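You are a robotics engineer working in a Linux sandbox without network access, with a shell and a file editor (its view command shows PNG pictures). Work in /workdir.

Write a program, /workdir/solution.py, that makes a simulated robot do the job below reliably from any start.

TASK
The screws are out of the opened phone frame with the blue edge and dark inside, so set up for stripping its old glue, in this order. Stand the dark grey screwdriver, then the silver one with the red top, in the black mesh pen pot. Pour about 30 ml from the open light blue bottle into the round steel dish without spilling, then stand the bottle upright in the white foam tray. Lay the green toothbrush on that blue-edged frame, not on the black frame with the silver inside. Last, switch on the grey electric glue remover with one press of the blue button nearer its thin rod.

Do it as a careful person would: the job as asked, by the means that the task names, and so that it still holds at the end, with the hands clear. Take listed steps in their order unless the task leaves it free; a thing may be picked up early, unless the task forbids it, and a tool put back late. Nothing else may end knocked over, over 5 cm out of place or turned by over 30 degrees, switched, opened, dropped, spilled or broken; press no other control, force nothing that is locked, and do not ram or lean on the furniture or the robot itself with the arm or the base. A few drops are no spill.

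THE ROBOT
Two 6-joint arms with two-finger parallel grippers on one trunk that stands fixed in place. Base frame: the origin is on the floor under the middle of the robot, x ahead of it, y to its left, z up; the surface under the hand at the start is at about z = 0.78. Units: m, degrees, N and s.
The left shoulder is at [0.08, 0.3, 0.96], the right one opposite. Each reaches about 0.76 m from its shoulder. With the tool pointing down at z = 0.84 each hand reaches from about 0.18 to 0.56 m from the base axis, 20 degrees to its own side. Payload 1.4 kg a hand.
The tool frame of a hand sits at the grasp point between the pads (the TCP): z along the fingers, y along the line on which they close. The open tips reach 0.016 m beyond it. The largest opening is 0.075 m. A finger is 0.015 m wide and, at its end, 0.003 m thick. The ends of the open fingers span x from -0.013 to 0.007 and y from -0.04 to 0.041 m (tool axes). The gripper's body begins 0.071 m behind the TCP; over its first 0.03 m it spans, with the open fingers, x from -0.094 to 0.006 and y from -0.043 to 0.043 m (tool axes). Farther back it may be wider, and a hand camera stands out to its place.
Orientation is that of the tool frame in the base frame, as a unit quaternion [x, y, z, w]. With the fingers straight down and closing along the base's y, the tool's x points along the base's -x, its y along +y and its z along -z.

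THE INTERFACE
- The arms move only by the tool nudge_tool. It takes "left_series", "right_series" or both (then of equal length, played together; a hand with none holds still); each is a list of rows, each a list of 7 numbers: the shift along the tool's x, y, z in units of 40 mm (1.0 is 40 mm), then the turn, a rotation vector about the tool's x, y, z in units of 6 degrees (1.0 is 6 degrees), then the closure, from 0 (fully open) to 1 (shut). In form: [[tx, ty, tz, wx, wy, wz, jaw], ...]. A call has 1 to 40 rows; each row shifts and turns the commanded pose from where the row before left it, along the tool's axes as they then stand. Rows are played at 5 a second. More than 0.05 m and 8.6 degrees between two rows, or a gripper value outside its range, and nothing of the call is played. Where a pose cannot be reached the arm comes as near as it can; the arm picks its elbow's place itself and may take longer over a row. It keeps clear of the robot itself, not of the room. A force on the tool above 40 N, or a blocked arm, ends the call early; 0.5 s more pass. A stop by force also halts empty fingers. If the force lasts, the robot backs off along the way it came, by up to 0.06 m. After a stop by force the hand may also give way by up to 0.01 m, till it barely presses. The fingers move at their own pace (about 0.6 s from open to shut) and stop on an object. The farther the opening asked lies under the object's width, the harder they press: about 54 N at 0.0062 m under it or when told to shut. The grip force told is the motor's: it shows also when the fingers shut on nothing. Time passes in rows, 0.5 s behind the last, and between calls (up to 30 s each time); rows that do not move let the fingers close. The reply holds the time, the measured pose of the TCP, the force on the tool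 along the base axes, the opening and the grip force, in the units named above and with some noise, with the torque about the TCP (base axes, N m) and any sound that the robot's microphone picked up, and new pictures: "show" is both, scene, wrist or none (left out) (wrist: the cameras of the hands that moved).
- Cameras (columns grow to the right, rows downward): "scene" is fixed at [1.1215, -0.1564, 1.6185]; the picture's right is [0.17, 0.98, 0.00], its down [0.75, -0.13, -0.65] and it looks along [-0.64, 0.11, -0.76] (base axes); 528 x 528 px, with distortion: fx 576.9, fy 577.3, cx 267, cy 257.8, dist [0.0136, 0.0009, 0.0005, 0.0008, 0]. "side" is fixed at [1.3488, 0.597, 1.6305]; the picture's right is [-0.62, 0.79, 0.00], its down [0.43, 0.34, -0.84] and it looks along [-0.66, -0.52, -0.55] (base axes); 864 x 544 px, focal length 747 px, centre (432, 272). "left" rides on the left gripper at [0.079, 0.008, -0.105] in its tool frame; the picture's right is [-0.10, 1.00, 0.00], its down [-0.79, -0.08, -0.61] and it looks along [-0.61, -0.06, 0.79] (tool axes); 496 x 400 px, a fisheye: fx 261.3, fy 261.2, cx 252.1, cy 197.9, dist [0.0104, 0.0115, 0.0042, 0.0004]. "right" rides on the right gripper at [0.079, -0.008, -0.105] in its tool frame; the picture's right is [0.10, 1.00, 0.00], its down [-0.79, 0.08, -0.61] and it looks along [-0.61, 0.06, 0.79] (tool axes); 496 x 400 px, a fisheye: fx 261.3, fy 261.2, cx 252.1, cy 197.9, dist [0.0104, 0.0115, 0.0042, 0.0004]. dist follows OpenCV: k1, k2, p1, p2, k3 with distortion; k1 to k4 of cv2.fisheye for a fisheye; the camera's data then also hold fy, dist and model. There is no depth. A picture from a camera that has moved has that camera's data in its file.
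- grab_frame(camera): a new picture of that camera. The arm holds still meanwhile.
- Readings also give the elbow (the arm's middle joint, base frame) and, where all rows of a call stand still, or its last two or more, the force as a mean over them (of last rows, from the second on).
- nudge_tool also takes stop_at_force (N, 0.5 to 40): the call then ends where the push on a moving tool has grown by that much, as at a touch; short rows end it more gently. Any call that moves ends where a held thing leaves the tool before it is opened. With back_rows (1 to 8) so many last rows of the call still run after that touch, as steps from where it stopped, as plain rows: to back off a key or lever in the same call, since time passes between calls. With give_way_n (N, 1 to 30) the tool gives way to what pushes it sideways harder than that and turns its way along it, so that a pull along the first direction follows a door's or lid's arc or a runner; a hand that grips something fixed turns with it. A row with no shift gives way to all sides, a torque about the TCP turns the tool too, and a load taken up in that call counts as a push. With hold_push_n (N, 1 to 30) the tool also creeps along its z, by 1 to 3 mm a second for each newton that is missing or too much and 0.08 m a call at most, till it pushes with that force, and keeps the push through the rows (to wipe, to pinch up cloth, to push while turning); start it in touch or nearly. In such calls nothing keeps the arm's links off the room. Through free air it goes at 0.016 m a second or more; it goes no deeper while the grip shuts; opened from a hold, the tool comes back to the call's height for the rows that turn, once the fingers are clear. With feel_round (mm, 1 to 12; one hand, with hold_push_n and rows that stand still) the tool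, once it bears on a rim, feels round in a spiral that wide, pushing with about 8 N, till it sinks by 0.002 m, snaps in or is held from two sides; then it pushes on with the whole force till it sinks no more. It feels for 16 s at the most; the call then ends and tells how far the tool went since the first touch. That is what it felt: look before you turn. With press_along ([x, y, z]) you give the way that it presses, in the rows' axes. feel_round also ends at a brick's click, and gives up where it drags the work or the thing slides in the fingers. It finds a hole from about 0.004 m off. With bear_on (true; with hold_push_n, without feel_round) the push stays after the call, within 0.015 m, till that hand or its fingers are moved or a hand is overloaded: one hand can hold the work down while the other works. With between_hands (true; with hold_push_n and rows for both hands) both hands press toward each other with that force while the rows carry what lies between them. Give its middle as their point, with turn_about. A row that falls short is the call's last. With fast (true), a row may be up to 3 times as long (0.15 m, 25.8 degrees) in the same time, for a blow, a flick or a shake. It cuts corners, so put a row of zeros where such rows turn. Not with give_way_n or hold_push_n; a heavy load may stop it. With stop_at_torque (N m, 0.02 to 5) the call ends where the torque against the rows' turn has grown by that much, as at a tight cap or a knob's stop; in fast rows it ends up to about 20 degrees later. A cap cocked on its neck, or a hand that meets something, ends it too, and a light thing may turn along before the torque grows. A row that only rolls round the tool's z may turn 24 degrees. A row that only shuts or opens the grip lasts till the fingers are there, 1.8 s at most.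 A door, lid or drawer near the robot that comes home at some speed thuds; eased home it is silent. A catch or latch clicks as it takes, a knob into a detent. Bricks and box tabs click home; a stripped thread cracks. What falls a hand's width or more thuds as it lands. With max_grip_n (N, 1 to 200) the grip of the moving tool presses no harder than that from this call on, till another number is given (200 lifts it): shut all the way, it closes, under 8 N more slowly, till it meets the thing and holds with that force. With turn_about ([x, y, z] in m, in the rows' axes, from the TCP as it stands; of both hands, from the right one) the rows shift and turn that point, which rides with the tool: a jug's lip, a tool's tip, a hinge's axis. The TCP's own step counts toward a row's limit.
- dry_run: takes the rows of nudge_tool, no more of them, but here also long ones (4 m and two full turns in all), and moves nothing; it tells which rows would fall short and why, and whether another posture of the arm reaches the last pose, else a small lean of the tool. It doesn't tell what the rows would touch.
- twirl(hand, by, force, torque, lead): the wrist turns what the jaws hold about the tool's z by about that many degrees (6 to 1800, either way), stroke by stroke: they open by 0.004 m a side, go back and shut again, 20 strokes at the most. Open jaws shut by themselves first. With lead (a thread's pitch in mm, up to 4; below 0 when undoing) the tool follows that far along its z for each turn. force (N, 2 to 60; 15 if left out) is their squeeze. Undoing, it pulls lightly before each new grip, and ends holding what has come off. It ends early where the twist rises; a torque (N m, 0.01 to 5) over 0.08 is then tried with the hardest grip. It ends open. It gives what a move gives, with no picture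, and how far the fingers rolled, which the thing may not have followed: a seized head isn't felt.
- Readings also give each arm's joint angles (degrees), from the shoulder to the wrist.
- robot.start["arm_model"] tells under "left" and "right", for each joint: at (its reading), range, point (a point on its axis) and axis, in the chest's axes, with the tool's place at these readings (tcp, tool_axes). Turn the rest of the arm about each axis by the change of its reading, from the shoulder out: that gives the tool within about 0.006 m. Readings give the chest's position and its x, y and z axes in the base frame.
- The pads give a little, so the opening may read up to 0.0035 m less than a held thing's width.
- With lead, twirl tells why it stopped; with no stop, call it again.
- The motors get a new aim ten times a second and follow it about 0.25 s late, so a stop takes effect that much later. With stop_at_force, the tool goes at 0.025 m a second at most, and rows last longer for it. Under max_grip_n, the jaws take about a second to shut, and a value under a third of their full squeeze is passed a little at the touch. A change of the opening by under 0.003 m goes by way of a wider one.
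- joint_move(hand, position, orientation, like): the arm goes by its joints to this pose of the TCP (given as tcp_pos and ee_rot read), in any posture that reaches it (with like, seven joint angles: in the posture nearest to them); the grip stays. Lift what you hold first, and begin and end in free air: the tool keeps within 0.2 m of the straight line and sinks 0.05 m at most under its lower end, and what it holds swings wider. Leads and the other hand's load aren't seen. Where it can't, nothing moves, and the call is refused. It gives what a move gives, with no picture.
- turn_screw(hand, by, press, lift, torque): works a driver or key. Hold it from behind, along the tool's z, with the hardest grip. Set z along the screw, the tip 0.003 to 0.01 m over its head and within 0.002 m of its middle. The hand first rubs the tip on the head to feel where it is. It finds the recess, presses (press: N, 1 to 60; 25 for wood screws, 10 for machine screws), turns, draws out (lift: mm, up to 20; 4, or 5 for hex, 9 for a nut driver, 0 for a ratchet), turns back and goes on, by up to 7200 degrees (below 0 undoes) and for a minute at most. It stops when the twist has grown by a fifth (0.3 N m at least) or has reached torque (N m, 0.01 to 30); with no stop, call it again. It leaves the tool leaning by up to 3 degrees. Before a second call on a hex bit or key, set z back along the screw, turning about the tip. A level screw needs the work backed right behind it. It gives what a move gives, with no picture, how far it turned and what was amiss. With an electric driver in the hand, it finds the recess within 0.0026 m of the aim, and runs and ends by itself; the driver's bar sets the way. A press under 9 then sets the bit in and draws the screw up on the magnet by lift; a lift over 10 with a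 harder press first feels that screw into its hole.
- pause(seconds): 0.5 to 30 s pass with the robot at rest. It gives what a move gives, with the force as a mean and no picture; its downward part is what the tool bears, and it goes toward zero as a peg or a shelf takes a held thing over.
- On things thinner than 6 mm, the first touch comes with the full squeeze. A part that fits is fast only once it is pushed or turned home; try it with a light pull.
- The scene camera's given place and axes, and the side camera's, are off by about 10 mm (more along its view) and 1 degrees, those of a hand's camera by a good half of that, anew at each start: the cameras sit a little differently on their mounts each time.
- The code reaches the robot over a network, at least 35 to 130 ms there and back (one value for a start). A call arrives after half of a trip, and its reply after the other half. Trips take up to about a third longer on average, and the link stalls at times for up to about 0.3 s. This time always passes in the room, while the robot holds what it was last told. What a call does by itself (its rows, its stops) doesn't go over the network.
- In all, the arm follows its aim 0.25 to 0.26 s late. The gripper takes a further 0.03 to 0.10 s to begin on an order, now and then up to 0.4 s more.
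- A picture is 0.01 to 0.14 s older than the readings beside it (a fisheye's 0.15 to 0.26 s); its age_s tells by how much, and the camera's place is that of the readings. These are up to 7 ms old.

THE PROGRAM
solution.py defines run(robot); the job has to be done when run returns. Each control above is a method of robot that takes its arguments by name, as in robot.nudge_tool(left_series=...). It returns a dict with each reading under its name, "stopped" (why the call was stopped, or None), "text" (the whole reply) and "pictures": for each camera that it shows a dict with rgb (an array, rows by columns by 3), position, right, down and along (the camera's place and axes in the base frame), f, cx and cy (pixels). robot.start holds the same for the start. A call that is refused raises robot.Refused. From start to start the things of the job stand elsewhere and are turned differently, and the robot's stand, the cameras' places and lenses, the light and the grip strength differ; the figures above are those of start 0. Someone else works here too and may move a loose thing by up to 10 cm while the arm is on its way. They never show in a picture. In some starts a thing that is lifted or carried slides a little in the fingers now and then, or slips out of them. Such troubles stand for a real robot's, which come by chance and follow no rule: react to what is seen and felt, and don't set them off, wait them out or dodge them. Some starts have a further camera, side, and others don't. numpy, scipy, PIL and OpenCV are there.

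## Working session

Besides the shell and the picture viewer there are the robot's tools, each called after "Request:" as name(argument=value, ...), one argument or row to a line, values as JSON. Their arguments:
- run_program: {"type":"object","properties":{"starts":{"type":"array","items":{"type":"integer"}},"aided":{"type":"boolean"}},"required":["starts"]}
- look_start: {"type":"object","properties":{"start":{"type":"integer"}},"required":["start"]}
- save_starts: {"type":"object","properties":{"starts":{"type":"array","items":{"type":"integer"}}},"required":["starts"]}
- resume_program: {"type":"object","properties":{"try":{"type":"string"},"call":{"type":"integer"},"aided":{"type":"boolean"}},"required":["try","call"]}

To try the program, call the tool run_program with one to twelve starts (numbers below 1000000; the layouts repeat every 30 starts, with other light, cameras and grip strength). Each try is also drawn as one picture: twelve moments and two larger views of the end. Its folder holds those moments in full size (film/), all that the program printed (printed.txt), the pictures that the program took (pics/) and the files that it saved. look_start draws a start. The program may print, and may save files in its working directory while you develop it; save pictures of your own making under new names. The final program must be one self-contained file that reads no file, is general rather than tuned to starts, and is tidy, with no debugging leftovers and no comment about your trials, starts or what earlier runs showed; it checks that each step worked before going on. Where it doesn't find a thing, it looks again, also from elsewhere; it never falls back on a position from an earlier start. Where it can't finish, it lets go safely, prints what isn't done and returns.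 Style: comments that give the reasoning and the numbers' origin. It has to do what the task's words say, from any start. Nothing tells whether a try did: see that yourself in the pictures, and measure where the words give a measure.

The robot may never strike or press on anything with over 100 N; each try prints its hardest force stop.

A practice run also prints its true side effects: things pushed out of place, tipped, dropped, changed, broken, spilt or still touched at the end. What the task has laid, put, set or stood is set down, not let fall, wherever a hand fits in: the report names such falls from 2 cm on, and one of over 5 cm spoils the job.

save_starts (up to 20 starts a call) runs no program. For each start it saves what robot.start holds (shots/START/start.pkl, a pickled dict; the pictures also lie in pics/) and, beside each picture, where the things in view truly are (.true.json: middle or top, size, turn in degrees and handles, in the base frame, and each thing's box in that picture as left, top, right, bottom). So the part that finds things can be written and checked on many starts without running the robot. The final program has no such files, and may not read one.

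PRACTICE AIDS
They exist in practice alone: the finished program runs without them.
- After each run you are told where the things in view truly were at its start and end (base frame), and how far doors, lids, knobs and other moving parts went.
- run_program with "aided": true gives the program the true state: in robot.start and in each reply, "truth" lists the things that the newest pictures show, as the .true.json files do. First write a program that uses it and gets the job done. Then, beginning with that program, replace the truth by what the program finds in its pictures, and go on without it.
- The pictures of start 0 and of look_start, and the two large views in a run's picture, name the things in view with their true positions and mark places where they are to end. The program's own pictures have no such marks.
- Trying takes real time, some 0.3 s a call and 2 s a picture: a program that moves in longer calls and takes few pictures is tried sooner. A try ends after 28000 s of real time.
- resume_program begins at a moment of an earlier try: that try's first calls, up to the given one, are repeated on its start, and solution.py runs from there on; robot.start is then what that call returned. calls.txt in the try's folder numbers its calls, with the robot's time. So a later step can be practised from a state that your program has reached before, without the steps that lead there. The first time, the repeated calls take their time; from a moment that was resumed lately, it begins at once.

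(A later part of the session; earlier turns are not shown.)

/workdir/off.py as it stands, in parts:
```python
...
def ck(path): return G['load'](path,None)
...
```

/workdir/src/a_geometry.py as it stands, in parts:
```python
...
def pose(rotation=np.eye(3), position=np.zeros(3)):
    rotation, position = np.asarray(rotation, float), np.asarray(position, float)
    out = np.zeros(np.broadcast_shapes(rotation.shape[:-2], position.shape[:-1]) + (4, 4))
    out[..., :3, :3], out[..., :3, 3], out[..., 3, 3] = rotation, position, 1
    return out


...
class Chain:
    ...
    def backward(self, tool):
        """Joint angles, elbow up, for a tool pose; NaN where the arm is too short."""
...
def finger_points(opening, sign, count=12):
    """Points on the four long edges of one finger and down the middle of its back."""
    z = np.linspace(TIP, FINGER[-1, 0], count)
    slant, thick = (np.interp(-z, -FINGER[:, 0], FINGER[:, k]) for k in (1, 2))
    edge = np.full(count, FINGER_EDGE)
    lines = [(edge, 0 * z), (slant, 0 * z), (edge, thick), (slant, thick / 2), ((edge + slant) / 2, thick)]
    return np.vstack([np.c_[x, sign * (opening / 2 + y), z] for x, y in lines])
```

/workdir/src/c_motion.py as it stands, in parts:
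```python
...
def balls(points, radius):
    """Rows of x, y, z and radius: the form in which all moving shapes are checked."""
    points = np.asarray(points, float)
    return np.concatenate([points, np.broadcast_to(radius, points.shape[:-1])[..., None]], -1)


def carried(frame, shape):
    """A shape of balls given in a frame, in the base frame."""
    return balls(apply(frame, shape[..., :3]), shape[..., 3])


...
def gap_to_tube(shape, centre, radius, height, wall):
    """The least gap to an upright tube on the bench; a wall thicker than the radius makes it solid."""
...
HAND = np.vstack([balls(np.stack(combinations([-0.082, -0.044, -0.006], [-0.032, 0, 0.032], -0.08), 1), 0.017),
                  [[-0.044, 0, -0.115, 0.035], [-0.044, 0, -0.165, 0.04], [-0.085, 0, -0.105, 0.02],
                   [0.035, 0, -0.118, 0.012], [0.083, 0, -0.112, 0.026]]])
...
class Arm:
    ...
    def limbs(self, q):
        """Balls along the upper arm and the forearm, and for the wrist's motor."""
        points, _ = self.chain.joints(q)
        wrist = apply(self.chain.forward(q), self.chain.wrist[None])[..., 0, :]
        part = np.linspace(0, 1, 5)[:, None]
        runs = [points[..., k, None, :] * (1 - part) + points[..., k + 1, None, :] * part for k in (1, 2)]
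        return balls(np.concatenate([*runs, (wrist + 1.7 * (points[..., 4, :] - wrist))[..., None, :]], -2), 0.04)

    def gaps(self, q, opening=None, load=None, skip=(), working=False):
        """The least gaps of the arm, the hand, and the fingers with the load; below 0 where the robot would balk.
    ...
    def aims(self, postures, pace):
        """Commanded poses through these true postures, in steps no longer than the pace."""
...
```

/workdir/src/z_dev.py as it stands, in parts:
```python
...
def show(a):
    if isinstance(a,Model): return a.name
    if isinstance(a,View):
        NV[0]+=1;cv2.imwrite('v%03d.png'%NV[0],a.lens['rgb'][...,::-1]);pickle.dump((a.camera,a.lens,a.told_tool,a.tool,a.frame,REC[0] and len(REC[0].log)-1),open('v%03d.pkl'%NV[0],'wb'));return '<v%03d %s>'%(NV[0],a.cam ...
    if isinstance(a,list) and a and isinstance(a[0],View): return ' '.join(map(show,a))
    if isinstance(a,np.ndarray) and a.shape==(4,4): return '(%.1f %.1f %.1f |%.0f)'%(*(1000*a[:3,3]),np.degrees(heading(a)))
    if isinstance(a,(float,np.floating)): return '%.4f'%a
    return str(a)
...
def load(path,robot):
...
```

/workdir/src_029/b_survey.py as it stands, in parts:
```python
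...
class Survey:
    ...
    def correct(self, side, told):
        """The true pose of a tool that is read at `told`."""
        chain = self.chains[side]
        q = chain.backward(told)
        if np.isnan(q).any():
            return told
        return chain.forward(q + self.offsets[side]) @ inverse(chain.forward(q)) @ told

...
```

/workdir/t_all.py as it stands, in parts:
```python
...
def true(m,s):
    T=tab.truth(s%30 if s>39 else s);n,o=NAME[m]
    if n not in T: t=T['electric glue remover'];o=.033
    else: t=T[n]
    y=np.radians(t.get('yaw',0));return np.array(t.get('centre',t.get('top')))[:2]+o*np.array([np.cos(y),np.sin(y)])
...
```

```bash
cd /workdir; cat src/i_job.py; cat src/z_dev.py
```

```text
# ---------------------------------------------------------------------------
# The job
# ---------------------------------------------------------------------------

class Job(Handler):
    WANTED = 30.0   # ml
    # Near the horizontal, one more degree tips out a wedge of the bottle's inside: 34 mm wide
    # and from 20 to 124 mm behind the lip, which makes 4.6 ml. At other tilts it is less.
    FLOW = 4.6
    FIRST_TILT = 83.0   # degrees; a half-full bottle is about to run, and one three quarters full has given under 20 ml

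    def __init__(self, robot):
        super().__init__(robot)
        self.gauge, self.poured = None, 0.0   # ml in the dish
        self.clicked, self.first_display = False, None
        self.upset = False   # whether the last thing tried has gone wrong

    def settle_in(self, model, target, way_to, seen, may_turn=False):
        """Bring a thing to its place, unless it has been let go or has slipped there already, and see that it is."""
        if model in self.released and np.hypot(*(self.released[model] - self.places[target])[:2, 3]) < 0.12 and seen():
            return
        arm = next((arm for arm in self.arms.values() if arm.thing is model), None)
        arm = arm or self.fetch(model, [way_to(self.locate(target)[0])], may_turn)
        self.released[model] = self.deliver(arm, way_to, target)
        if model.tube:
            self.remember(model, self.released[model])
        if not seen():
            raise Setback(f"the {model.name} is not to be seen at the {target.name}")

    # -- the screwdrivers

    def in_pot(self, model):
        """Whether a screwdriver's cap shows at the pot's rim, as it does when the tip is on the floor."""
        views = []
        for slant in (0.0, 0.4, 0.4):
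            views.append(self.peek(self.places[POT][:3, 3] + 0.08 * UP, slant, avoid=views))
            _, pot = self.nearby(POT, self.places[POT], views[-1:])

            def frames(direction, lean, back):
                return standing(pot, model, direction, lean, 0 * lean, back, 0 * lean)
            score, numbers = optimise(lambda numbers: POTTED[model].score(frames(*numbers), views[-1:]),
                                      [(-np.pi, np.pi), (0.2, 0.72), (0.02, 0.037)], self.random)
            note("in pot", model, score, numbers, pot, views[-1])  #D
            if score > 0.77:   # a cap that is merely out of sight scores up to 0.76
                self.potted[model] = pose(position=-pot[:3, 3]) @ frames(*numbers)
                self.remember(POT, self.places[POT])
                break
        return model in self.potted

    def stand_driver(self, model):
        self.settle_in(model, POT, lambda pot: into_pot(pot, model), lambda: self.in_pot(model), may_turn=True)

    # -- the bottle

    def measure(self, arm):
        """The millilitres in the dish, seen past the bottle from always the same place."""
        for _ in range(3):
            dish = self.places[DISH]
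            lookout = self.gauge and pose(position=dish[:3, 3]) @ self.gauge.lookout
            if not (self.gauge and self.gauge.camera == arm.side and arm.lean(lookout) < SAFE_TILT + 7
                    and arm.slack(q := arm.chain.backward(lookout)) > 0.03 and arm.gap(q) > 0.012):
                # Refraction shifts the floor's picture the more, the lower the camera looks in.
                self.gauge, lookout = None, self.viewpoint([arm], dish[:3, 3] + 0.01 * UP, 0.92, 0.08, far=0.17)[1]
            arm.travel(lookout)
            arm.settle(lookout, 0.002)
            view = arm.look()
            self.check_hold(arm, view)
            if self.still_there(DISH, [view]):
                self.gauge = self.gauge or Gauge(view, dish, self.poured)
                amount, match = self.gauge.read(view, dish)
                note("gauge", 0, amount, match, dish, view)  #D
                return amount
            self.locate(DISH)
        raise Setback("the inside of the dish cannot be seen")

    def tip(self, arm, frames, numbers, aim):
        """Tilt the bottle to `aim` degrees till the flow ends, and back; returns the hand's steepest pose."""
        def sweep(start, end, pace):
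            tilts = np.linspace(start, end, 2 + int(abs(end - start) / 4))[1:]
            arm.drive(arm.chain.backward(frames(*numbers, tilts) @ inverse(arm.hold)), pace)

        # The soft joints are up to 2 degrees off their command, so the last bit is crept up on.
        command = aim - 3
        try:
            sweep(ENTRY_TILT, 70, GENTLE)
            sweep(70, command, CREEP)
            while tilt_of(arm.tool @ arm.hold) < aim - 0.25 and command < aim + 4:
                step = np.clip(0.8 * (aim - tilt_of(arm.tool @ arm.hold)), 0.3, 1.5)
                sweep(command, command + step, CREEP)
                command += step
            arm.send([arm.aim] * 25)   # the flow dies away within 5 s
            note("tipped", aim, command, tilt_of(arm.tool @ arm.hold), apply(arm.tool @ arm.hold, BOTTLE_LIP[None] * UP)[0] - self.places[DISH][:3, 3], arm.look())  #D
            return arm.tool
        finally:
            sweep(tilt_of(arm.tool @ arm.hold), ENTRY_TILT, GENTLE)

    def pour(self):
        """Tilt the bottle a little farther each time, and measure what is in the dish in between."""
        ways = [over_dish(self.locate(DISH)[0]), into_tray(self.locate(TRAY)[0])]
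        arm = self.fetch(BOTTLE, ways)
        numbers, steepest, amounts = None, None, []
        for turns in range(20):
            self.poured = self.measure(arm)
            amounts.append(self.poured)
            missing = self.WANTED - self.poured
            if missing < (2.5 if turns < 9 else 5):
                print(f"The dish holds about {self.poured:.0f} ml.")
                return
            if inverse(arm.hold)[2, 3] > 0.088:   # the shoulder begins 90 mm above the foot
                raise Setback("the bottle has slid down in the fingers, and has to be taken anew")
            frames, numbers = self.approach(arm, over_dish, DISH, numbers)
            # The steps count from the hand's last tilt, as a slide can only have made the bottle's less.
            # So no step gives more than is missing; after one that gave nothing, 3 ml more are risked.
            # The first 8 ml hardly show, hence the limit.
            dry = turns and amounts[-1] < amounts[-2] + 1.5
            step = min((missing + 3 * dry) / self.FLOW, 3.5)
            aim = tilt_of(steepest @ arm.hold) + step if turns else self.FIRST_TILT
            # A bottle that holds enough has begun to run by 100 degrees, and is empty at 112.
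            if aim > (112 if self.poured > 5 else 100):
                break
            steepest = self.tip(arm, frames, numbers, aim)
            if turns and self.poured > 5:   # a reckoning, which stands only if the dish has to be gauged from a new place
                self.poured += self.FLOW * step
        raise Setback(f"the bottle gives no more than {self.poured:.0f} ml")

    def rests(self, model, target, look, reach):
        """Whether a thing is seen with that look, no farther than `reach` from the target's middle."""
        views = []
        for slant in (*look.slants[::-1], 0.4):
            guess = self.released[model]
            views.append(self.peek(apply(guess, model.shape[:, :3]).mean(0), slant, avoid=views))
            score, frame = self.nearby(look, look.lying(*guess[:2, 3], heading(guess)), views[-2:])
            _, place = self.nearby(target, self.places[target], views[-2:])
            offset = (inverse(place) @ frame)[:2, 3]
            note("rests", model, score, frame, _, place, offset, views[-1])  #D
            if score > self.FAIR and (abs(offset) < reach).all():
                return True
        return False

    def stand_bottle(self):
        # The tray's floor is 170 by 80 mm and the bottle 37 mm wide.
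        self.settle_in(BOTTLE, TRAY, into_tray, lambda: self.rests(BOTTLE, TRAY, STOOD_BOTTLE, (0.065, 0.024)))

    # -- the toothbrush and the glue remover

    def lay_toothbrush(self):
        # The frame is 150 by 72 mm.
        self.settle_in(TOOTHBRUSH, FRAME, onto_frame, lambda: self.rests(TOOTHBRUSH, FRAME, LAID_BRUSH, (0.04, 0.025)))

    def shows_off(self):
        """Find the glue remover and tell whether the display between its buttons still reads as at first."""
        frame, views = self.locate(REMOVER)
        cells = plan_grid(np.arange(-0.033, -0.009, 0.00025), np.arange(-0.006, 0.006, 0.00025), 0.0265)
        display = views[0].sample(views[0].smooth[..., 1].copy(), apply(frame, cells))
        if self.first_display is None:
            self.first_display = display[12:-12, 10:-10].copy()
        match = cv2.matchTemplate(display, self.first_display, cv2.TM_CCOEFF_NORMED).max()
        note("display", match)  #D
        return match > 0.76   # the same letters match by over 0.85, and the running speed by under 0.65

    def press(self, frame):
        """Press the power button with the shut fingertips until it clicks."""
        def tools(spin, pitch, roll):
            slanted = turn("z", spin) @ turn("y", pitch) @ turn("x", roll) @ DOWN
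            # The lowest part of the fingertips (10 by 6 mm) is to meet the button's middle, 28 mm up.
            low = np.clip(-10 * slanted[..., 2, :2], -1, 1) * [0.005, 0.003]
            return pose(position=frame[:3, 3] + 0.028 * UP) @ slanted @ shift(-0.001 - low[..., 0], -low[..., 1], -TIP)

        options = []
        for arm in self.arms.values():
            self.park(arm)
        for arm in self.arms.values():
            def merit(numbers):
                run = shift(z=np.array([0.05, -0.003])) @ tools(*numbers)[:, None]
                return arm.merit([(run, 0.0, NOTHING, ())]) - 0.5 * np.hypot(*numbers[1:])
            value, numbers = self.best_of(merit, [(-np.pi, np.pi), (-0.5, 0.5), (-0.3, 0.3)])
            note("plan", arm.side, value, numbers)  #D
            options.append((value, arm, tools(*numbers)))
        value, arm, tool = max(options, key=lambda option: option[0])
        if value < 0:
            raise Setback("no hand can reach the power button")
        arm.opening = 0.05
        arm.travel(shift(z=0.05) @ tool)
        self.check_neighbours(arm)
        view = arm.look()
        score, seen = REMOVER.refit(frame, [view])
        note("hover", REMOVER, score, seen, drift(seen, frame), view)  #D
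        if score < 0.6 or drift(seen, frame) > 0.008:
            raise Setback("the glue remover is no longer where it was")
        tool = pose(position=(seen - frame)[:3, 3] / 2) @ tool
        arm.grip(0.0)
        arm.line(shift(z=0.02) @ tool, GENTLE)
        arm.settle(shift(z=0.012) @ tool, 0.002)
        arm.settle(shift(z=0.006) @ tool)
        # Down in small steps, never back, so that there is one press only. The soft joints
        # give about 1 mm for each newton, so even the last step presses with under 15 N.
        start = arm.aim
        for depth in np.arange(0.002, 0.025, 0.002):
            arm.send([shift(z=-depth) @ start])
            note("press", depth, (arm.tool - tool)[:3, 3], arm.reply[arm.side + "_ft_force"])  #D
            if "click" in arm.reply.get("heard", ""):
                self.clicked = True
                break
        arm.line(shift(z=0.05) @ tool, GENTLE)

    def switch_on(self):
        """One press only: a second one would switch it off again."""
        off = self.shows_off()
        if off and not self.clicked:
            self.press(self.places[REMOVER])
            off = self.shows_off()
        if off:
            raise Setback("its display has not changed")

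    # -- the whole

    def attempt(self, task, step):
        """Try a step up to five times. After a setback it begins again, from what is then seen."""
        for _ in range(5):
            try:
                if self.upset:
                    self.recover()
                self.upset = False
                step(self)
                return True
            except (Setback, self.robot.Refused, *BREAKDOWNS) as trouble:
                print(f"Could not {task}: {trouble}.")
                note("SETBACK", trouble, traceback.format_exc() * isinstance(trouble, BREAKDOWNS))  #D
                self.upset = True
        return False

    def work(self, steps):
        """Do the steps in their order. None needs the one before it, but all need the preparations."""
        done = []
        for task, step in steps:
            check(self, str(STEPS.index((task, step))))  #D
            if self.attempt(task, step):
                done.append(task)
            elif not self.places:
                break
        self.attempt("take the hands away", Job.recover)
        for task, _ in steps:
            print("Done:" if task in done else "Not done:", task)


STEPS = [("get to know the bench", Job.get_bearings),
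         ("find the things", Job.take_stock),
         ("stand the dark grey screwdriver in the pen pot", lambda job: job.stand_driver(GREY_DRIVER)),
         ("stand the silver screwdriver in the pen pot", lambda job: job.stand_driver(SILVER_DRIVER)),
         ("pour 30 ml into the steel dish", Job.pour),
         ("stand the bottle in the foam tray", Job.stand_bottle),
         ("lay the toothbrush on the blue-edged frame", Job.lay_toothbrush),
         ("switch on the glue remover", Job.switch_on)]


def run(robot):
    Job(robot).work(STEPS)

import pickle, time, traceback, io, sys, glob
JOB=[];FIX=[np.eye(4)]
TRUE={'dark grey screwdriver':'grey precision screwdriver','silver screwdriver':'silver precision screwdriver','green toothbrush':'cleaning toothbrush','light blue bottle':'alcohol bottle','pen pot':'pen pot','steel dish':'steel screw dish','blue-edged phone frame':'blue phone frame','glue remover':'glue remover power button'}
CENTRE={'dark grey screwdriver':[-.0065,0,0],'silver screwdriver':[.0645,0,0],'green toothbrush':[0,0,0],'light blue bottle':[0,0,.061]}
def tie(job):
    pairs=[(job.robot.truth[TRUE[m.name]]['centre'][:2],f[:2,3]) for m,f in job.places.items() if m in(POT,DISH,FRAME,REMOVER,BOTTLE,TOOTHBRUSH) and TRUE[m.name] in job.robot.truth]
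    pairs=[p for p in pairs if np.linalg.norm(p[0]-p[1])<.035]
    if len(pairs)>2:
        a,b=np.array(pairs).swapaxes(0,1);A,B=(a-a.mean(0))@[1,1j],(b-b.mean(0))@[1,1j];R=turn('z',np.angle((B*A.conj()).sum()))
        FIX[0]=shift(*b.mean(0))@R@shift(*-a.mean(0));P('   [tie]',show(FIX[0]),(1000*(apply(FIX[0],np.c_[a,0*a[:,0]])[:,:2]-b)).round(0).tolist())
class Rec:
    def __init__(s,robot): s.robot=robot;s.start=robot.start;s.Refused=robot.Refused;s.log=[('start',{},robot.start)];s.truth={};s.held=np.zeros(4);s.base=0;s.see(robot.start)
    def see(s,r):
        T=[t for t in r.get('truth',None) or [] if 'centre' in t];names=[t['name'] for t in T]
        for t in T:
            if any(w in t['name'] for w in('band','swivel','pick','pin','phone screw','board','battery','leg','rod')) or t['name']=='phone': continue
            o=s.truth.setdefault(t['name'],t);held=None
            if JOB:
                for arm in JOB[0].arms.values():
                    if arm.thing and TRUE[arm.thing.name]==t['name']: held=arm
            if held and held.side+'_tcp_pos' in r:
                tool=JOB[0].survey.correct(held.side,pose(Rotation.from_quat(r[held.side+'_ee_rot']).as_matrix(),r[held.side+'_tcp_pos']))
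                th=tool@held.hold;c=apply(FIX[0],np.array([t['centre']]))[0];mid=CENTRE[held.thing.name]
                e=1000*(apply(inverse(tool),c[None])[0]-apply(held.hold,np.array([mid]))[0])
                tilt=np.degrees(np.arccos(th[2,2])) if held.thing is BOTTLE else np.degrees(np.arcsin(abs(th[2,0])))
                now=np.r_[e,t.get('tilt',0)-tilt]
                if abs(now-s.held).max()>2.5 or 'pictures' in r and r['pictures']: P('   [held]',s.base+len(s.log)-1,'err',e.round(0),'tilt',t.get('tilt'),'%.1f'%tilt,'w',r[held.side+'_grip_width']);s.held=now
                s.truth[t['name']]=t
            elif not held and np.linalg.norm(np.subtract(o['centre'],t['centre']))>.004:
                P('   [truth]',t['name'],o['centre'],'->',t['centre'],t.get('yaw'),t.get('tilt'),'call',s.base+len(s.log)-1);s.truth[t['name']]=t
    def __getattr__(s,n):
        def f(**k):
            r=getattr(s.robot,n)(**k);s.log.append((n,k,{a:b for a,b in r.items() if a not in('pictures','text')}));s.see(r)
            if r.get('stopped') or any('sound' in key or 'heard' in key for key in r): P('   [call %d]'%(s.base+len(s.log)-1),r.get('stopped'),{key:v for key,v in r.items() if 'sound' in key or 'heard' in key})
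            return r
        return f
    def save(s): pickle.dump(s.log,open('log.pkl','wb'))
np.set_printoptions(suppress=True,precision=3,linewidth=200)
F=open('out.txt','w');NV=[0];REC=[None]
def P(*a): print(*a,file=F,flush=True)
def show(a):
    if isinstance(a,Model): return a.name
    if isinstance(a,View):
        NV[0]+=1;cv2.imwrite('v%03d.png'%NV[0],a.lens['rgb'][...,::-1]);pickle.dump((a.camera,a.lens,a.told_tool,a.tool,a.frame,REC[0] and len(REC[0].log)-1),open('v%03d.pkl'%NV[0],'wb'));return '<v%03d %s>'%(NV[0],a.camera)
    if isinstance(a,list) and a and isinstance(a[0],View): return ' '.join(map(show,a))
    if isinstance(a,np.ndarray) and a.shape==(4,4): return '(%.1f %.1f %.1f |%.0f)'%(*(1000*a[:3,3]),np.degrees(heading(a)))
    if isinstance(a,(float,np.floating)): return '%.4f'%a
    return str(a)
import resource
RSS=lambda:resource.getrusage(resource.RUSAGE_SELF).ru_maxrss//1000
T0=time.time()
def note(*a): P('%4d %4.0f %4.0f'%(REC[0].base+len(REC[0].log)-1,time.process_time(),time.time()-T0) if REC[0] else '',*map(show,a))
def _view(t):
    cam,lens,tt,tool,frame,wob,us=t;v=View(cam,lens);v.told_tool,v.tool,v.frame,v.wobble=tt,tool,frame,wob;v.usable=us.astype(np.float32);v.tones[...,3]=v.usable;return v
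class Pk(pickle.Pickler):
    def persistent_id(s,o):
        if isinstance(o,Rec): return 'robot'
        if isinstance(o,Model): return [k for k,v in globals().items() if v is o][0]
        if (isinstance(o,type) or o is _view) and globals().get(o.__name__) is o and o.__module__==Rec.__module__: return o.__name__
    def reducer_override(s,o):
        if type(o) is View: return _view,((o.camera,o.lens,o.told_tool,o.tool,o.frame,o.wobble,o.usable.astype(np.uint8)),)
        return NotImplemented
def load(path,robot):
    class Un(pickle.Unpickler):
        def persistent_load(s,k): return robot if k=='robot' else globals()[k]
    n,job=Un(open(path,'rb')).load()
    if robot is not None: robot.base=n
    S=job.survey
    for arm in job.arms.values():
        arm.rest=shift(0.27, arm.chain.base[1], BENCH + 0.33) @ turn("y", -0.6) @ DOWN;arm.carry(arm.thing,arm.hold)
    if not hasattr(S,'recent'): S.recent=[];S.sightings={(S.views[v],m):r for (v,m),r in S.sightings.items()}
    return job
def check(job,name):
    if name in '01': return
    if not JOB: JOB.append(job);tie(job)
    n=job.robot.base+len(job.robot.log)-1;Pk(open('ck_%s.pkl'%name,'wb')).dump((n,job));P('== checkpoint',name,'call',n,'rss',RSS())
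exp=run
def run(robot):
    robot=REC[0]=Rec(robot)
    try: exp(robot)
    except Exception: P(traceback.format_exc()); print('EXC')
    finally: P('== end rss',RSS());robot.save()
```

```bash
cd /workdir; cat t_tr6.py; echo ----; cat t_tr5.py; echo ----; cat t_map.py; echo ----; cat off.py; grep -n -B6 -A6 "SETBACK" runs/030_start45/out.txt | cut -c1-200 | head -50
```

```text
from off import *
d=sys.argv[1];job=ck(d+'/ck_2.pkl');n=int(sys.argv[2]);side=sys.argv[3];hx,hz=map(float,sys.argv[4:6]);g=int(sys.argv[6]);fx,fy,fyaw=map(float,sys.argv[7:10])
log=pickle.load(open(d+'/log.pkl','rb'));arm=job.arms[side]
def told(r): return pose(Rotation.from_quat(r[side+'_ee_rot']).as_matrix(),r[side+'_tcp_pos'])
aim=told(log[0][2]);aims={}
for i,(name,k,r) in enumerate(log):
    if name=='nudge_tool' and side+'_series' in k:
        L=[]
        for row in k[side+'_series']:
            aim=aim@pose(Rotation.from_rotvec(np.radians(6*np.array(row[3:6]))).as_matrix(),0.04*np.array(row[:3]));L.append(aim)
        aims[i]=L
    if name=='joint_move' and k['hand']==side: aim=pose(Rotation.from_quat(k['orientation']).as_matrix(),k['position'])
frame=GREY_DRIVER.lying(fx,fy,np.radians(fyaw));tool=job.survey.correct(side,told(log[g][2]));hold=inverse(tool)@frame
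arm.carry(GREY_DRIVER,hold);print('cap in tool',1000*apply(hold,np.array([[-.0648,0,0],[-.053,0,0]])))
for i in range(g,n+1):
    r=log[i][2];print('call',i,log[i][0],len(aims.get(i,[])),r.get('time'),r.get(side+'_ft_force'),r.get(side+'_grip_force'),r.get(side+'_grip_width'),r.get('stopped'))
for j,a in enumerate(aims[n][:40]):
    T=job.survey.correct(side,a);q=arm.chain.backward(T)
    if j%2==0: print('  ',j+1,show(T),'tip',(1000*(apply(T@hold,np.array([[.053,0,0]]))[0]-BENCH*UP)).round(0),(1000*arm.gaps(q,.017)).round(0))
----
from off import *
d=sys.argv[1];job=ck(d+'/'+sys.argv[2]);n=int(sys.argv[3]);side=sys.argv[4]
log=pickle.load(open(d+'/log.pkl','rb'));arm=job.arms[side]
def told(r): return pose(Rotation.from_quat(r[side+'_ee_rot']).as_matrix(),r[side+'_tcp_pos'])
# rebuild aim
aim=told(log[0][2]);aims={}
for i,(name,k,r) in enumerate(log):
    if name=='nudge_tool' and side+'_series' in k:
        L=[]
        for row in k[side+'_series']:
            aim=aim@pose(Rotation.from_rotvec(np.radians(6*np.array(row[3:6]))).as_matrix(),0.04*np.array(row[:3]));L.append(aim)
        aims[i]=L
    if name=='joint_move' and k['hand']==side: aim=pose(Rotation.from_quat(k['orientation']).as_matrix(),k['position'])
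hold=eval(sys.argv[5]) if len(sys.argv)>5 else None
dish=np.array([.6253,-.0729])
# hold from bottle frame
frame=BOTTLE.lying(.5795,-.3459,0);tool=job.survey.correct(side,told(log[150][2]));hold=shift(-.003,0,-.0035)@inverse(tool)@frame
arm.carry(BOTTLE,hold)
for i in range(n-1,n+3):
    r=log[i][2];print('call',i,log[i][0],len(aims.get(i,[])),r.get(side+'_ft_force'),r.get('stopped'))
    for a in aims.get(i,[]):
        T=job.survey.correct(side,a);q=arm.chain.backward(T)
        f=balls(np.vstack([finger_points(.036,s,10) for s in(-1,1)]),0.)
        g=[gap_to_tube(s,dish,*DISH.tube) for s in (arm.limbs(q),carried(T,HAND),carried(T,f),carried(T,arm.load))]
        h=carried(T,HAND);k=np.argmin([gap_to_tube(b[None],dish,*DISH.tube) for b in h])
        print('  ',show(T),'tilt %.0f'%tilt_of(T@hold),(1000*np.array(g)).round(0),k,'lowest hand',(1000*(h[:,2]-h[:,3]-BENCH)).min().round(0),np.degrees(q).round(0))
    if i in aims: print('   end trail',(1000*(told(r)-aims[i][-1])[:3,3]).round(1))
----
from off import *
ims=[]
for p in sys.argv[1:]:
    job=ck(p);h=job.room.heights
    im=cv2.applyColorMap((h/.26*255).astype(np.uint8),cv2.COLORMAP_JET)
    im=cv2.resize(im,None,fx=3,fy=3,interpolation=cv2.INTER_NEAREST)
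    cv2.putText(im,p[5:],(5,15),0,.5,(255,255,255),1);ims.append(im)
cv2.imwrite('view/m.png',np.vstack(ims))
----
"""offline: from off import * ; ck(path) -> job ; replay(dir, tail) runs the tail's exp on the recorded log"""
import rp,sys,os,pickle,traceback,numpy as np
G={'__name__':'offline'}
rp.code(G);os.makedirs('/tmp/off',exist_ok=True);os.chdir('/tmp/off')
exec(compile(open('/workdir/src/z_dev.py').read(),'z_dev','exec'),G);G['F']=sys.stdout;os.chdir('/workdir')
_show=G['show']
G['show']=lambda a:'<view>' if isinstance(a,G['View']) else _show(a)
G['check']=lambda *a:None
globals().update({k:v for k,v in G.items() if not k.startswith('__')})
def ck(path): return G['load'](path,None)
def V(d,n): return rp.mk(pickle.load(open(f'{d}/v{n:03d}.pkl','rb')),G)
def replay(d,tail):
    """returns the locals of every frame at the end"""
    exec(compile(open(f'/workdir/src/{tail}.py').read(),tail,'exec'),G)
    r=G['REC'][0]=G['Rec'](rp.Replay(d))
    try: G['exp'](r)
    except BaseException as e:
        print('stopped:',repr(e));tb=e.__traceback__;out={}
        while tb: out[tb.tb_frame.f_code.co_name]=tb.tb_frame.f_locals;tb=tb.tb_next
        return out
78- 149   87  778 there? pen pot 0.7041 0.0161 <v050 right> <v051 scene>
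79-   [truth] grey precision screwdriver [0.296, -0.274, 0.831] -> [0.291, -0.269, 0.829] 131.0 57 call 150
80-   [held] 150 err [12. -6.  8.] tilt 60 78.5 w 0.0216
81- 154   88  795 in pot silver screwdriver 0.8253 [-0.561  0.535  0.03 ] (309.2 -284.5 780.0 |0) <v052 right>
82-== checkpoint 4 call 154 rss 399
83- 158   90  813 locate steel dish 0.8957 (339.3 -583.5 780.0 |0) <v053 right> <v054 right>
84: 162   93  834 SETBACK the right arm did not finish its move (held back) 
85- 167   95  859 locate steel dish 0.9297 (340.4 -583.7 780.0 |0) <v055 right> <v056 right>
86-   [truth] contact cleaner can [-0.042, -0.663, 0.897] -> [-0.036, -0.667, 0.896] 109.0 0 call 170
87-   [truth] contact cleaner spray button [-0.048, -0.659, 1.023] -> [-0.036, -0.666, 1.021] None None call 170
88- 171   98  877 locate white foam tray 0.9900 (288.8 -745.5 780.0 |45) <v057 right> <v058 right>
89- 175  100  898 locate light blue bottle 0.8544 (260.8 -635.8 780.0 |0) <v059 right> <v060 right>
90- 176  100  903 plan light blue bottle left -11.0000 [ 0.897 -3.049  1.14   0.074  0.344  1.958  0.305  0.084  0.014 -1.476]
--
252- 380  138 1937 locate glue remover 0.8994 (172.7 -481.3 780.0 |-41) <v144 right> <v145 right>
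253- 380  138 1937 display 1.0000
254- 381  138 1943 plan left -11.0011 [-1.577  0.    -0.002]
255- 381  141 1946 plan right 0.2001 [-2.442  0.009  0.098]
256- 383  142 1955 near pen pot 0.2979 0.5891 0.0045
257- 384  142 1958 hover glue remover 0.5647 (172.6 -484.7 780.0 |-41) 0.0035 <v146 right>
258: 384  142 1958 SETBACK the glue remover is no longer where it was 
259- 391  144 1986 locate glue remover 0.9297 (172.0 -480.0 780.0 |-41) <v147 right> <v148 right>
260- 391  144 1986 display 0.9834
261- 392  144 1996 plan left -11.0026 [-1.6   -0.002 -0.005]
262- 392  147 1999 plan right 0.1244 [-2.588 -0.022  0.101]
263- 394  147 2014 near pen pot 0.2971 0.5864 0.0028
264- 395  147 2017 hover glue remover 0.6239 (172.2 -484.1 780.0 |-40) 0.0046 <v149 right>
```

```bash
cd /workdir; cat > t_tr7.py <<'E'
from off import *
d=sys.argv[1];job=ck(d+'/'+sys.argv[2]);n0,n1=int(sys.argv[3]),int(sys.argv[4]);side=sys.argv[5]
pt=np.array(eval(sys.argv[6])) if len(sys.argv)>6 else None
log=pickle.load(open(d+'/log.pkl','rb'));arm=job.arms[side]
def told(r): return pose(Rotation.from_quat(r[side+'_ee_rot']).as_matrix(),r[side+'_tcp_pos'])
aim=told(log[0][2]);aims={}
for i,(name,k,r) in enumerate(log):
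    if name=='nudge_tool' and side+'_series' in k:
        L=[]
        for row in k[side+'_series']:
            aim=aim@pose(Rotation.from_rotvec(np.radians(6*np.array(row[3:6]))).as_matrix(),0.04*np.array(row[:3]));L.append(aim)
        aims[i]=L
    if name=='joint_move' and k['hand']==side: aim=pose(Rotation.from_quat(k['orientation']).as_matrix(),k['position'])
for i in range(n0,n1+1):
    r=log[i][2];print('call',i,log[i][0],len(aims.get(i,[])),r.get(side+'_ft_force'),r.get('stopped'),[k for k in r if ' ' in k and 'joint' not in k and 'chest' not in k])
    for j,a in enumerate(aims.get(i,[])):
        if j%3 and j<len(aims[i])-1: continue
        T=job.survey.correct(side,a);q=arm.chain.backward(T)
        extra=''
        if pt is not None:
            f=balls(np.vstack([finger_points(.075,s,10) for s in(-1,1)]),0.)
            extra=(1000*np.array([gap_to_tube(s,pt,.027,.25,1) for s in (arm.limbs(q),carried(T,HAND),carried(T,f))])).round(0)
        print('  ',show(T),(1000*arm.gaps(q,.075)).round(0),extra,np.degrees(q).round(0))
    if i in aims: print('   end trail',(1000*(told(r)-aims[i][-1])[:3,3]).round(1),np.degrees(arm.chain.backward(told(r))-arm.chain.backward(aims[i][-1])).round(1))
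E
python3 t_tr7.py runs/030_start45 ck_4.pkl 159 171 right "[-.042,-.663]"; python3 t_map.py runs/030_start45/ck_4.pkl
```

```text
call 159 nudge_tool 34 [-0.6, 5.9, -0.4] None []
   (378.8 -513.6 900.6 |48) [194. 135.  87.] [304. 354. 345.] [-27.  26.  91.  65. 119. 104.]
   (362.1 -480.5 964.7 |72) [195. 124. 150.] [305. 345. 335.] [-27.  13.  93.  68. 112.  79.]
   (333.8 -450.4 1019.8 |95) [195. 164. 172.] [307. 346. 338.] [-27.   1.  94.  70. 106.  55.]
   (299.3 -424.7 1064.0 |118) [195. 220. 174.] [307. 353. 334.] [-27. -11.  96.  72.  99.  32.]
   (263.5 -403.3 1097.9 |141) [174. 201. 194.] [307. 343. 324.] [-27. -22.  97.  74.  93.  10.]
   (264.2 -409.6 1109.1 |138) [171. 200. 202.] [305. 340. 321.] [-31. -21.  94.  75.  88.   9.]
   (292.1 -446.6 1102.4 |114) [185. 190. 197.] [303. 334. 317.] [-39. -10.  87.  76.  86.  25.]
   (313.4 -495.3 1089.6 |91) [161. 175. 190.] [300. 303. 297.] [-47.   1.  81.  76.  83.  41.]
   (323.7 -553.6 1069.7 |70) [137. 164. 157.] [289. 265. 260.] [-54.  11.  74.  76.  80.  57.]
   (319.6 -617.6 1042.2 |48) [111. 147. 117.] [269. 227. 224.] [-62.  22.  68.  77.  77.  73.]
   (298.9 -682.3 1006.5 |25) [ 89. 128.  81.] [225. 191. 195.] [-69.  32.  62.  77.  74.  88.]
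   (261.6 -742.0 962.8 |1) [ 68. 121.  65.] [169. 159. 170.] [-77.  42.  56.  77.  72. 103.]
   end trail [-2.6  2.1  1.5] [-0.1 -1.2  1.6 -0.7  0.5 -0.3]
call 160 nudge_tool 1 [0.1, 5.6, -1.2] None ['left_mean force', 'right_mean force']
   (261.6 -742.0 962.8 |1) [ 68. 121.  65.] [169. 159. 170.] [-77.  42.  56.  77.  72. 103.]
   end trail [-2.6  2.1  1.7] [-0.1 -1.2  1.5 -0.7  0.5 -0.3]
call 161 nudge_tool 7 [-1.5, -7.5, 11.8] None ['the right wrist leant on something, up to 6 N']
   (237.8 -741.4 965.1 |-3) [ 61. 102.  70.] [147. 129. 146.] [-81.  41.  60.  77.  65. 102.]
   (167.4 -737.6 983.3 |-20) [57. 62. 59.] [78. 33. 84.] [-95.  38.  72.  75.  45.  98.]
   (125.8 -733.8 948.7 |-33) [62. 47. 44.] [ 15. -27.  54.] [-103.   39.   85.   65.   35.   95.]
   end trail [ 1.3 -7.5 28.4] [ 0.4 -2.7 -2.6  0.6 -0.   0.5]
call 162 joint_move 0 [-1.1, -1.1, 0.6] None ['the right wrist leant on something, up to 4 N']
call 163 nudge_tool 26 [2.6, 1.1, 0.4] None []
   (155.8 -728.7 985.9 |-15) [60. 53. 53.] [47. -3. 75.] [-99.  34.  83.  66.  37.  92.]
   (230.5 -679.7 1008.2 |18) [56. 58. 67.] [104.  75. 132.] [-87.  27.  84.  67.  43.  81.]
   (286.6 -618.8 1027.0 |44) [ 72.  89. 100.] [178. 153. 185.] [-76.  20.  86.  68.  49.  71.]
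   (322.8 -552.4 1042.8 |65) [103. 126. 134.] [251. 225. 236.] [-64.  12.  88.  69.  55.  60.]
   (340.1 -486.5 1056.5 |85) [142. 162. 168.] [295. 283. 288.] [-52.   5.  90.  70.  62.  49.]
   (340.8 -425.9 1068.9 |104) [179. 198. 178.] [302. 337. 337.] [-41.  -2.  91.  71.  68.  38.]
   (328.3 -374.3 1080.9 |124) [195. 221. 169.] [306. 380. 370.] [-29.  -9.  93.  72.  74.  27.]
   (306.6 -334.1 1093.1 |146) [194. 215. 175.] [310. 398. 385.] [-17. -17.  95.  74.  81.  16.]
   (279.8 -306.1 1105.9 |171) [205. 213. 192.] [309. 382. 397.] [ -4. -24.  97.  75.  88.   4.]
   (270.3 -299.5 1110.4 |180) [207. 213. 200.] [305. 373. 400.] [  0. -27.  97.  75.  90.   0.]
   end trail [ 1.3 -0.3  1.5] [-0.5  0.2 -0.4 -0.  -0.5  0. ]
call 164 nudge_tool 8 [-0.6, 0.7, 0.5] None []
   (292.1 -325.2 1092.8 |-175) [205. 214. 171.] [309. 365. 402.] [ -2. -21.  97.  73.  94.  -6.]
   (334.0 -407.5 1033.3 |-166) [202. 180. 119.] [312. 340. 405.] [-10.  -2.  97.  68. 105. -24.]
   (344.1 -486.6 967.6 |-158) [199. 133. 119.] [311. 324. 387.] [-16.  15.  96.  63. 116. -42.]
   (341.5 -510.5 944.8 |-155) [197. 125. 114.] [310. 321. 369.] [-19.  21.  96.  62. 119. -48.]
   end trail [-1.6  2.4  1.3] [ 0.1 -0.6  0.3  0.3 -0.5  0.3]
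call 165 nudge_tool 1 [-0.2, 0.4, 0.8] None ['left_mean force', 'right_mean force']
   (341.5 -510.5 944.8 |-155) [197. 125. 114.] [310. 321. 369.] [-19.  21.  96.  62. 119. -48.]
   end trail [-0.6  1.8  1.3] [ 0.1 -0.6  0.2  0.1 -0.4  0.2]
call 166 nudge_tool 22 [-1.0, 1.2, 2.2] None []
   (333.8 -506.1 962.5 |-160) [197. 139. 117.] [309. 310. 370.] [-20.  16.  96.  63. 117. -43.]
   (307.2 -486.4 1014.0 |-175) [196. 176. 146.] [308. 292. 344.] [-23.   3.  97.  67. 108. -30.]
   (276.5 -455.6 1062.9 |169) [195. 188. 181.] [307. 299. 316.] [-27. -11.  97.  71. 100. -16.]
   (241.7 -412.3 1107.8 |150) [161. 195. 189.] [305. 328. 308.] [-31. -26.  98.  75.  91.  -1.]
   (273.5 -427.5 1076.2 |125) [175. 205. 183.] [305. 330. 313.] [-31. -19. 100.  69.  95.  21.]
   (307.3 -448.4 1033.1 |101) [194. 183. 166.] [305. 323. 314.] [-31. -11. 103.  63. 100.  43.]
   (335.3 -471.5 983.2 |78) [193. 131. 155.] [305. 313. 306.] [-31.  -2. 106.  57. 105.  66.]
   (353.2 -496.5 927.9 |54) [193. 111. 109.] [304. 313. 307.] [-31.   7. 109.  51. 110.  90.]
   end trail [0.1 1.4 4.5] [ 0.  -0.8 -0.1  0.4 -0.4 -0.2]
call 167 nudge_tool 1 [-1.0, 0.2, 1.6] None ['left_mean force', 'right_mean force']
   (353.2 -496.5 927.9 |54) [193. 111. 109.] [304. 313. 307.] [-31.   7. 109.  51. 110.  90.]
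   end trail [-0.   1.5  4.4] [ 0.  -0.8 -0.1  0.3 -0.4 -0.3]
call 168 nudge_tool 10 [-2.1, 10.7, -3.2] None []
   (354.2 -495.9 967.0 |55) [193. 141. 145.] [304. 315. 308.] [-31.   6. 102.  59. 110.  89.]
   (353.4 -568.4 980.1 |40) [165. 146. 106.] [289. 278. 275.] [-46.  17.  85.  68.  97.  93.]
   (323.8 -659.4 972.9 |22) [114. 121.  57.] [248. 223. 226.] [-62.  31.  68.  74.  84.  97.]
   (259.5 -744.3 962.3 |2) [ 66. 123.  67.] [163. 158. 167.] [-77.  44.  53.  79.  71. 101.]
   end trail [ 0.  -1.3  2.7] [ 0.1 -0.1 -0.5  0.   0.4 -0.3]
call 169 nudge_tool 1 [-0.9, 6.2, -2.5] None ['left_mean force', 'right_mean force']
   (259.5 -744.3 962.3 |2) [ 66. 123.  67.] [163. 158. 167.] [-77.  44.  53.  79.  71. 101.]
   end trail [-0.4 -1.3  3. ] [ 0.   0.  -0.9  0.4  0.4 -0.4]
call 170 nudge_tool 8 [0.2, 0.1, 1.0] None []
   (227.6 -756.2 974.2 |-1) [ 58. 111.  87.] [142. 127. 138.] [-83.  44.  53.  79.  65.  99.]
   (149.1 -773.3 992.5 |-11) [ 57. 101.  97.] [97. 59. 73.] [-96.  44.  56.  80.  51.  94.]
   (134.1 -768.3 947.9 |-36) [48. 84. 78.] [34. 24. 64.] [-100.   51.   60.   82.   39.   97.]
   (128.1 -766.9 934.8 |-46) [41. 77. 72.] [13. 18. 61.] [-102.   54.   62.   82.   35.   99.]
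   end trail [ 0.1 -1.3  5.5] [ 0.1 -0.7 -0.4 -0.4  0.4 -0.4]
call 171 nudge_tool 1 [0.3, 0.9, 0.9] None ['left_mean force', 'right_mean force']
   (128.1 -766.9 934.8 |-46) [41. 77. 72.] [13. 18. 61.] [-102.   54.   62.   82.   35.   99.]
   end trail [-0.  -1.2  5.4] [ 0.1 -0.9 -0.2 -0.5  0.6 -0.2]
```

View /workdir/view/m.png

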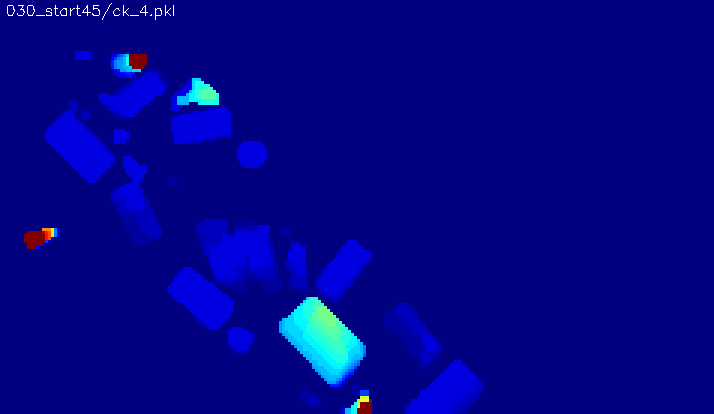

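```bash
cd /workdir; cat t_hm3.py; ls runs/030_start45 | grep -v '^v[0-9]' | head -30; ls shots | tr '\n' ' '; python3 - <<'E'
import json,glob
for s in range(30):
    out={}
    for f in glob.glob(f'shots/{s}/pics/*.true.json')+glob.glob(f'shots/{s}/*.true.json'):
        d=json.load(open(f)); d=d if isinstance(d,list) else d.get('things',d)
        for t in d:
            if isinstance(t,dict) and 'can' in t['name'].split(): out.setdefault(t['name'],(t.get('centre'),[]))[1].append(f.split('_')[-1].split('.')[0])
    print(s,out)
E
```

```text
import glob,re,sys,numpy as np
for f in sorted(glob.glob(sys.argv[1]+'/out.txt')):
    out=[];cur=None;name='?'
    for l in open(f):
        m=re.search(r'shut (\w+ \w+)',l)
        if m: name=m.group(1).split()[0];cur=[];out.append((name,cur))
        m=re.search(r'\[held\] (\d+) err \[(.*?)\] tilt (\S+) (\S+) w (\S+)',l)
        if m and cur is not None: cur.append((int(m.group(1)),np.array(m.group(2).split(),float),float(m.group(5))))
    s=''
    for name,c in out:
        if not c: s+=' %s:-'%name;continue
        held=[x for x in c if x[2]>0.003 and abs(x[2]-c[0][2])<.003]
        lost=any(x[2]<.003 for x in c)
        e=np.array([x[1] for x in held]) if held else np.zeros((1,3))
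        s+=' %s:%.0f%s'%(name,np.linalg.norm(e-e[0],axis=1).max(),'X' if lost else '')
    print(f.split('/')[1],s)
calls.txt
ck_2.pkl
ck_3.pkl
ck_4.pkl
ck_5.pkl
ck_6.pkl
ck_7.pkl
film
film.png
log.pkl
out.txt
pics
printed.txt
solution.py
0 1 10 11 12 13 14 15 16 17 18 19 2 20 21 22 23 24 25 26 27 28 29 3 30 31 32 33 34 35 36 37 38 39 4 5 6 7 8 9 0 {}
1 {'contact cleaner can': ([0.446, -0.447, 0.896], ['side', 'scene', 'right', 'left'])}
2 {'contact cleaner can': ([0.446, -0.447, 0.896], ['side', 'scene', 'right', 'left'])}
3 {}
4 {}
5 {'contact cleaner can': ([0.446, -0.447, 0.896], ['side', 'scene', 'right', 'left'])}
6 {}
7 {}
8 {}
9 {'contact cleaner can': ([0.446, -0.447, 0.896], ['side', 'scene', 'right', 'left'])}
10 {'contact cleaner can': ([0.446, -0.447, 0.896], ['side', 'scene', 'right', 'left'])}
11 {'contact cleaner can': ([0.446, -0.447, 0.896], ['side', 'scene', 'right', 'left'])}
12 {'contact cleaner can': ([0.446, -0.397, 0.896], ['side', 'scene', 'right', 'left'])}
13 {'contact cleaner can': ([0.396, -0.397, 0.896], ['side', 'scene', 'right', 'left'])}
14 {}
15 {}
16 {'contact cleaner can': ([0.446, -0.447, 0.896], ['side', 'scene', 'right', 'left'])}
17 {'contact cleaner can': ([0.396, -0.397, 0.896], ['side', 'scene', 'right', 'left'])}
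18 {'contact cleaner can': ([0.446, -0.447, 0.896], ['side', 'scene', 'right', 'left'])}
19 {'contact cleaner can': ([0.446, -0.447, 0.896], ['side', 'scene', 'right', 'left'])}
20 {'contact cleaner can': ([0.446, -0.447, 0.896], ['side', 'scene', 'right', 'left'])}
21 {'contact cleaner can': ([0.396, -0.397, 0.896], ['side', 'scene', 'right', 'left'])}
22 {'contact cleaner can': ([0.446, -0.447, 0.896], ['side', 'scene', 'right', 'left'])}
23 {'contact cleaner can': ([0.446, -0.397, 0.896], ['side', 'scene', 'right', 'left'])}
24 {'contact cleaner can': ([0.446, -0.447, 0.896], ['side', 'scene', 'right', 'left'])}
25 {'contact cleaner can': ([0.446, -0.447, 0.896], ['side', 'scene', 'right', 'left'])}
26 {'contact cleaner can': ([0.446, -0.447, 0.896], ['side', 'scene', 'right', 'left'])}
27 {'contact cleaner can': ([0.446, -0.447, 0.896], ['side', 'scene', 'right', 'left'])}
28 {'contact cleaner can': ([0.446, -0.397, 0.896], ['side', 'scene', 'right', 'left'])}
29 {'contact cleaner can': ([0.446, -0.447, 0.896], ['side', 'scene', 'right', 'left'])}
```

```bash
cd /workdir; ls runs/030_start45/pics | head -30 | tr '\n' ' '; python3 - <<'E'
import cv2,numpy as np,glob
ims=[]
for s in (45,53,60,67):
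    f=sorted(glob.glob(f'runs/030_start{s}/pics/*scene.png'))[1]
    im=cv2.imread(f);cv2.putText(im,str(s),(5,20),0,.7,(255,255,255),2);ims.append(im)
cv2.imwrite('view/s.png',np.vstack([np.hstack(ims[:2]),np.hstack(ims[2:])]))
E
grep -h "cleaner can" runs/0{2,3}*_start*/out.txt | cut -c1-140 | head -20
```

```text
000_left.json 000_left.png 000_right.json 000_right.png 000_scene.json 000_scene.png 000_side.json 000_side.png 008_scene.json 008_scene.png 010_left.json 010_left.png 013_left.json 013_left.png 016_left.json 016_left.png 019_left.json 019_left.png 021_left.json 021_left.png 024_left.json 024_left.png 026_left.json 026_left.png 030_right.json 030_right.png 033_right.json 033_right.png 036_right.json 036_right.png    [truth] contact cleaner can [-0.042, -0.663, 0.897] -> [-0.036, -0.667, 0.896] 109.0 0 call 170
   [truth] contact cleaner can [0.446, -0.497, 0.896] -> [0.347, -0.623, 0.815] -2.0 96 call 241
```

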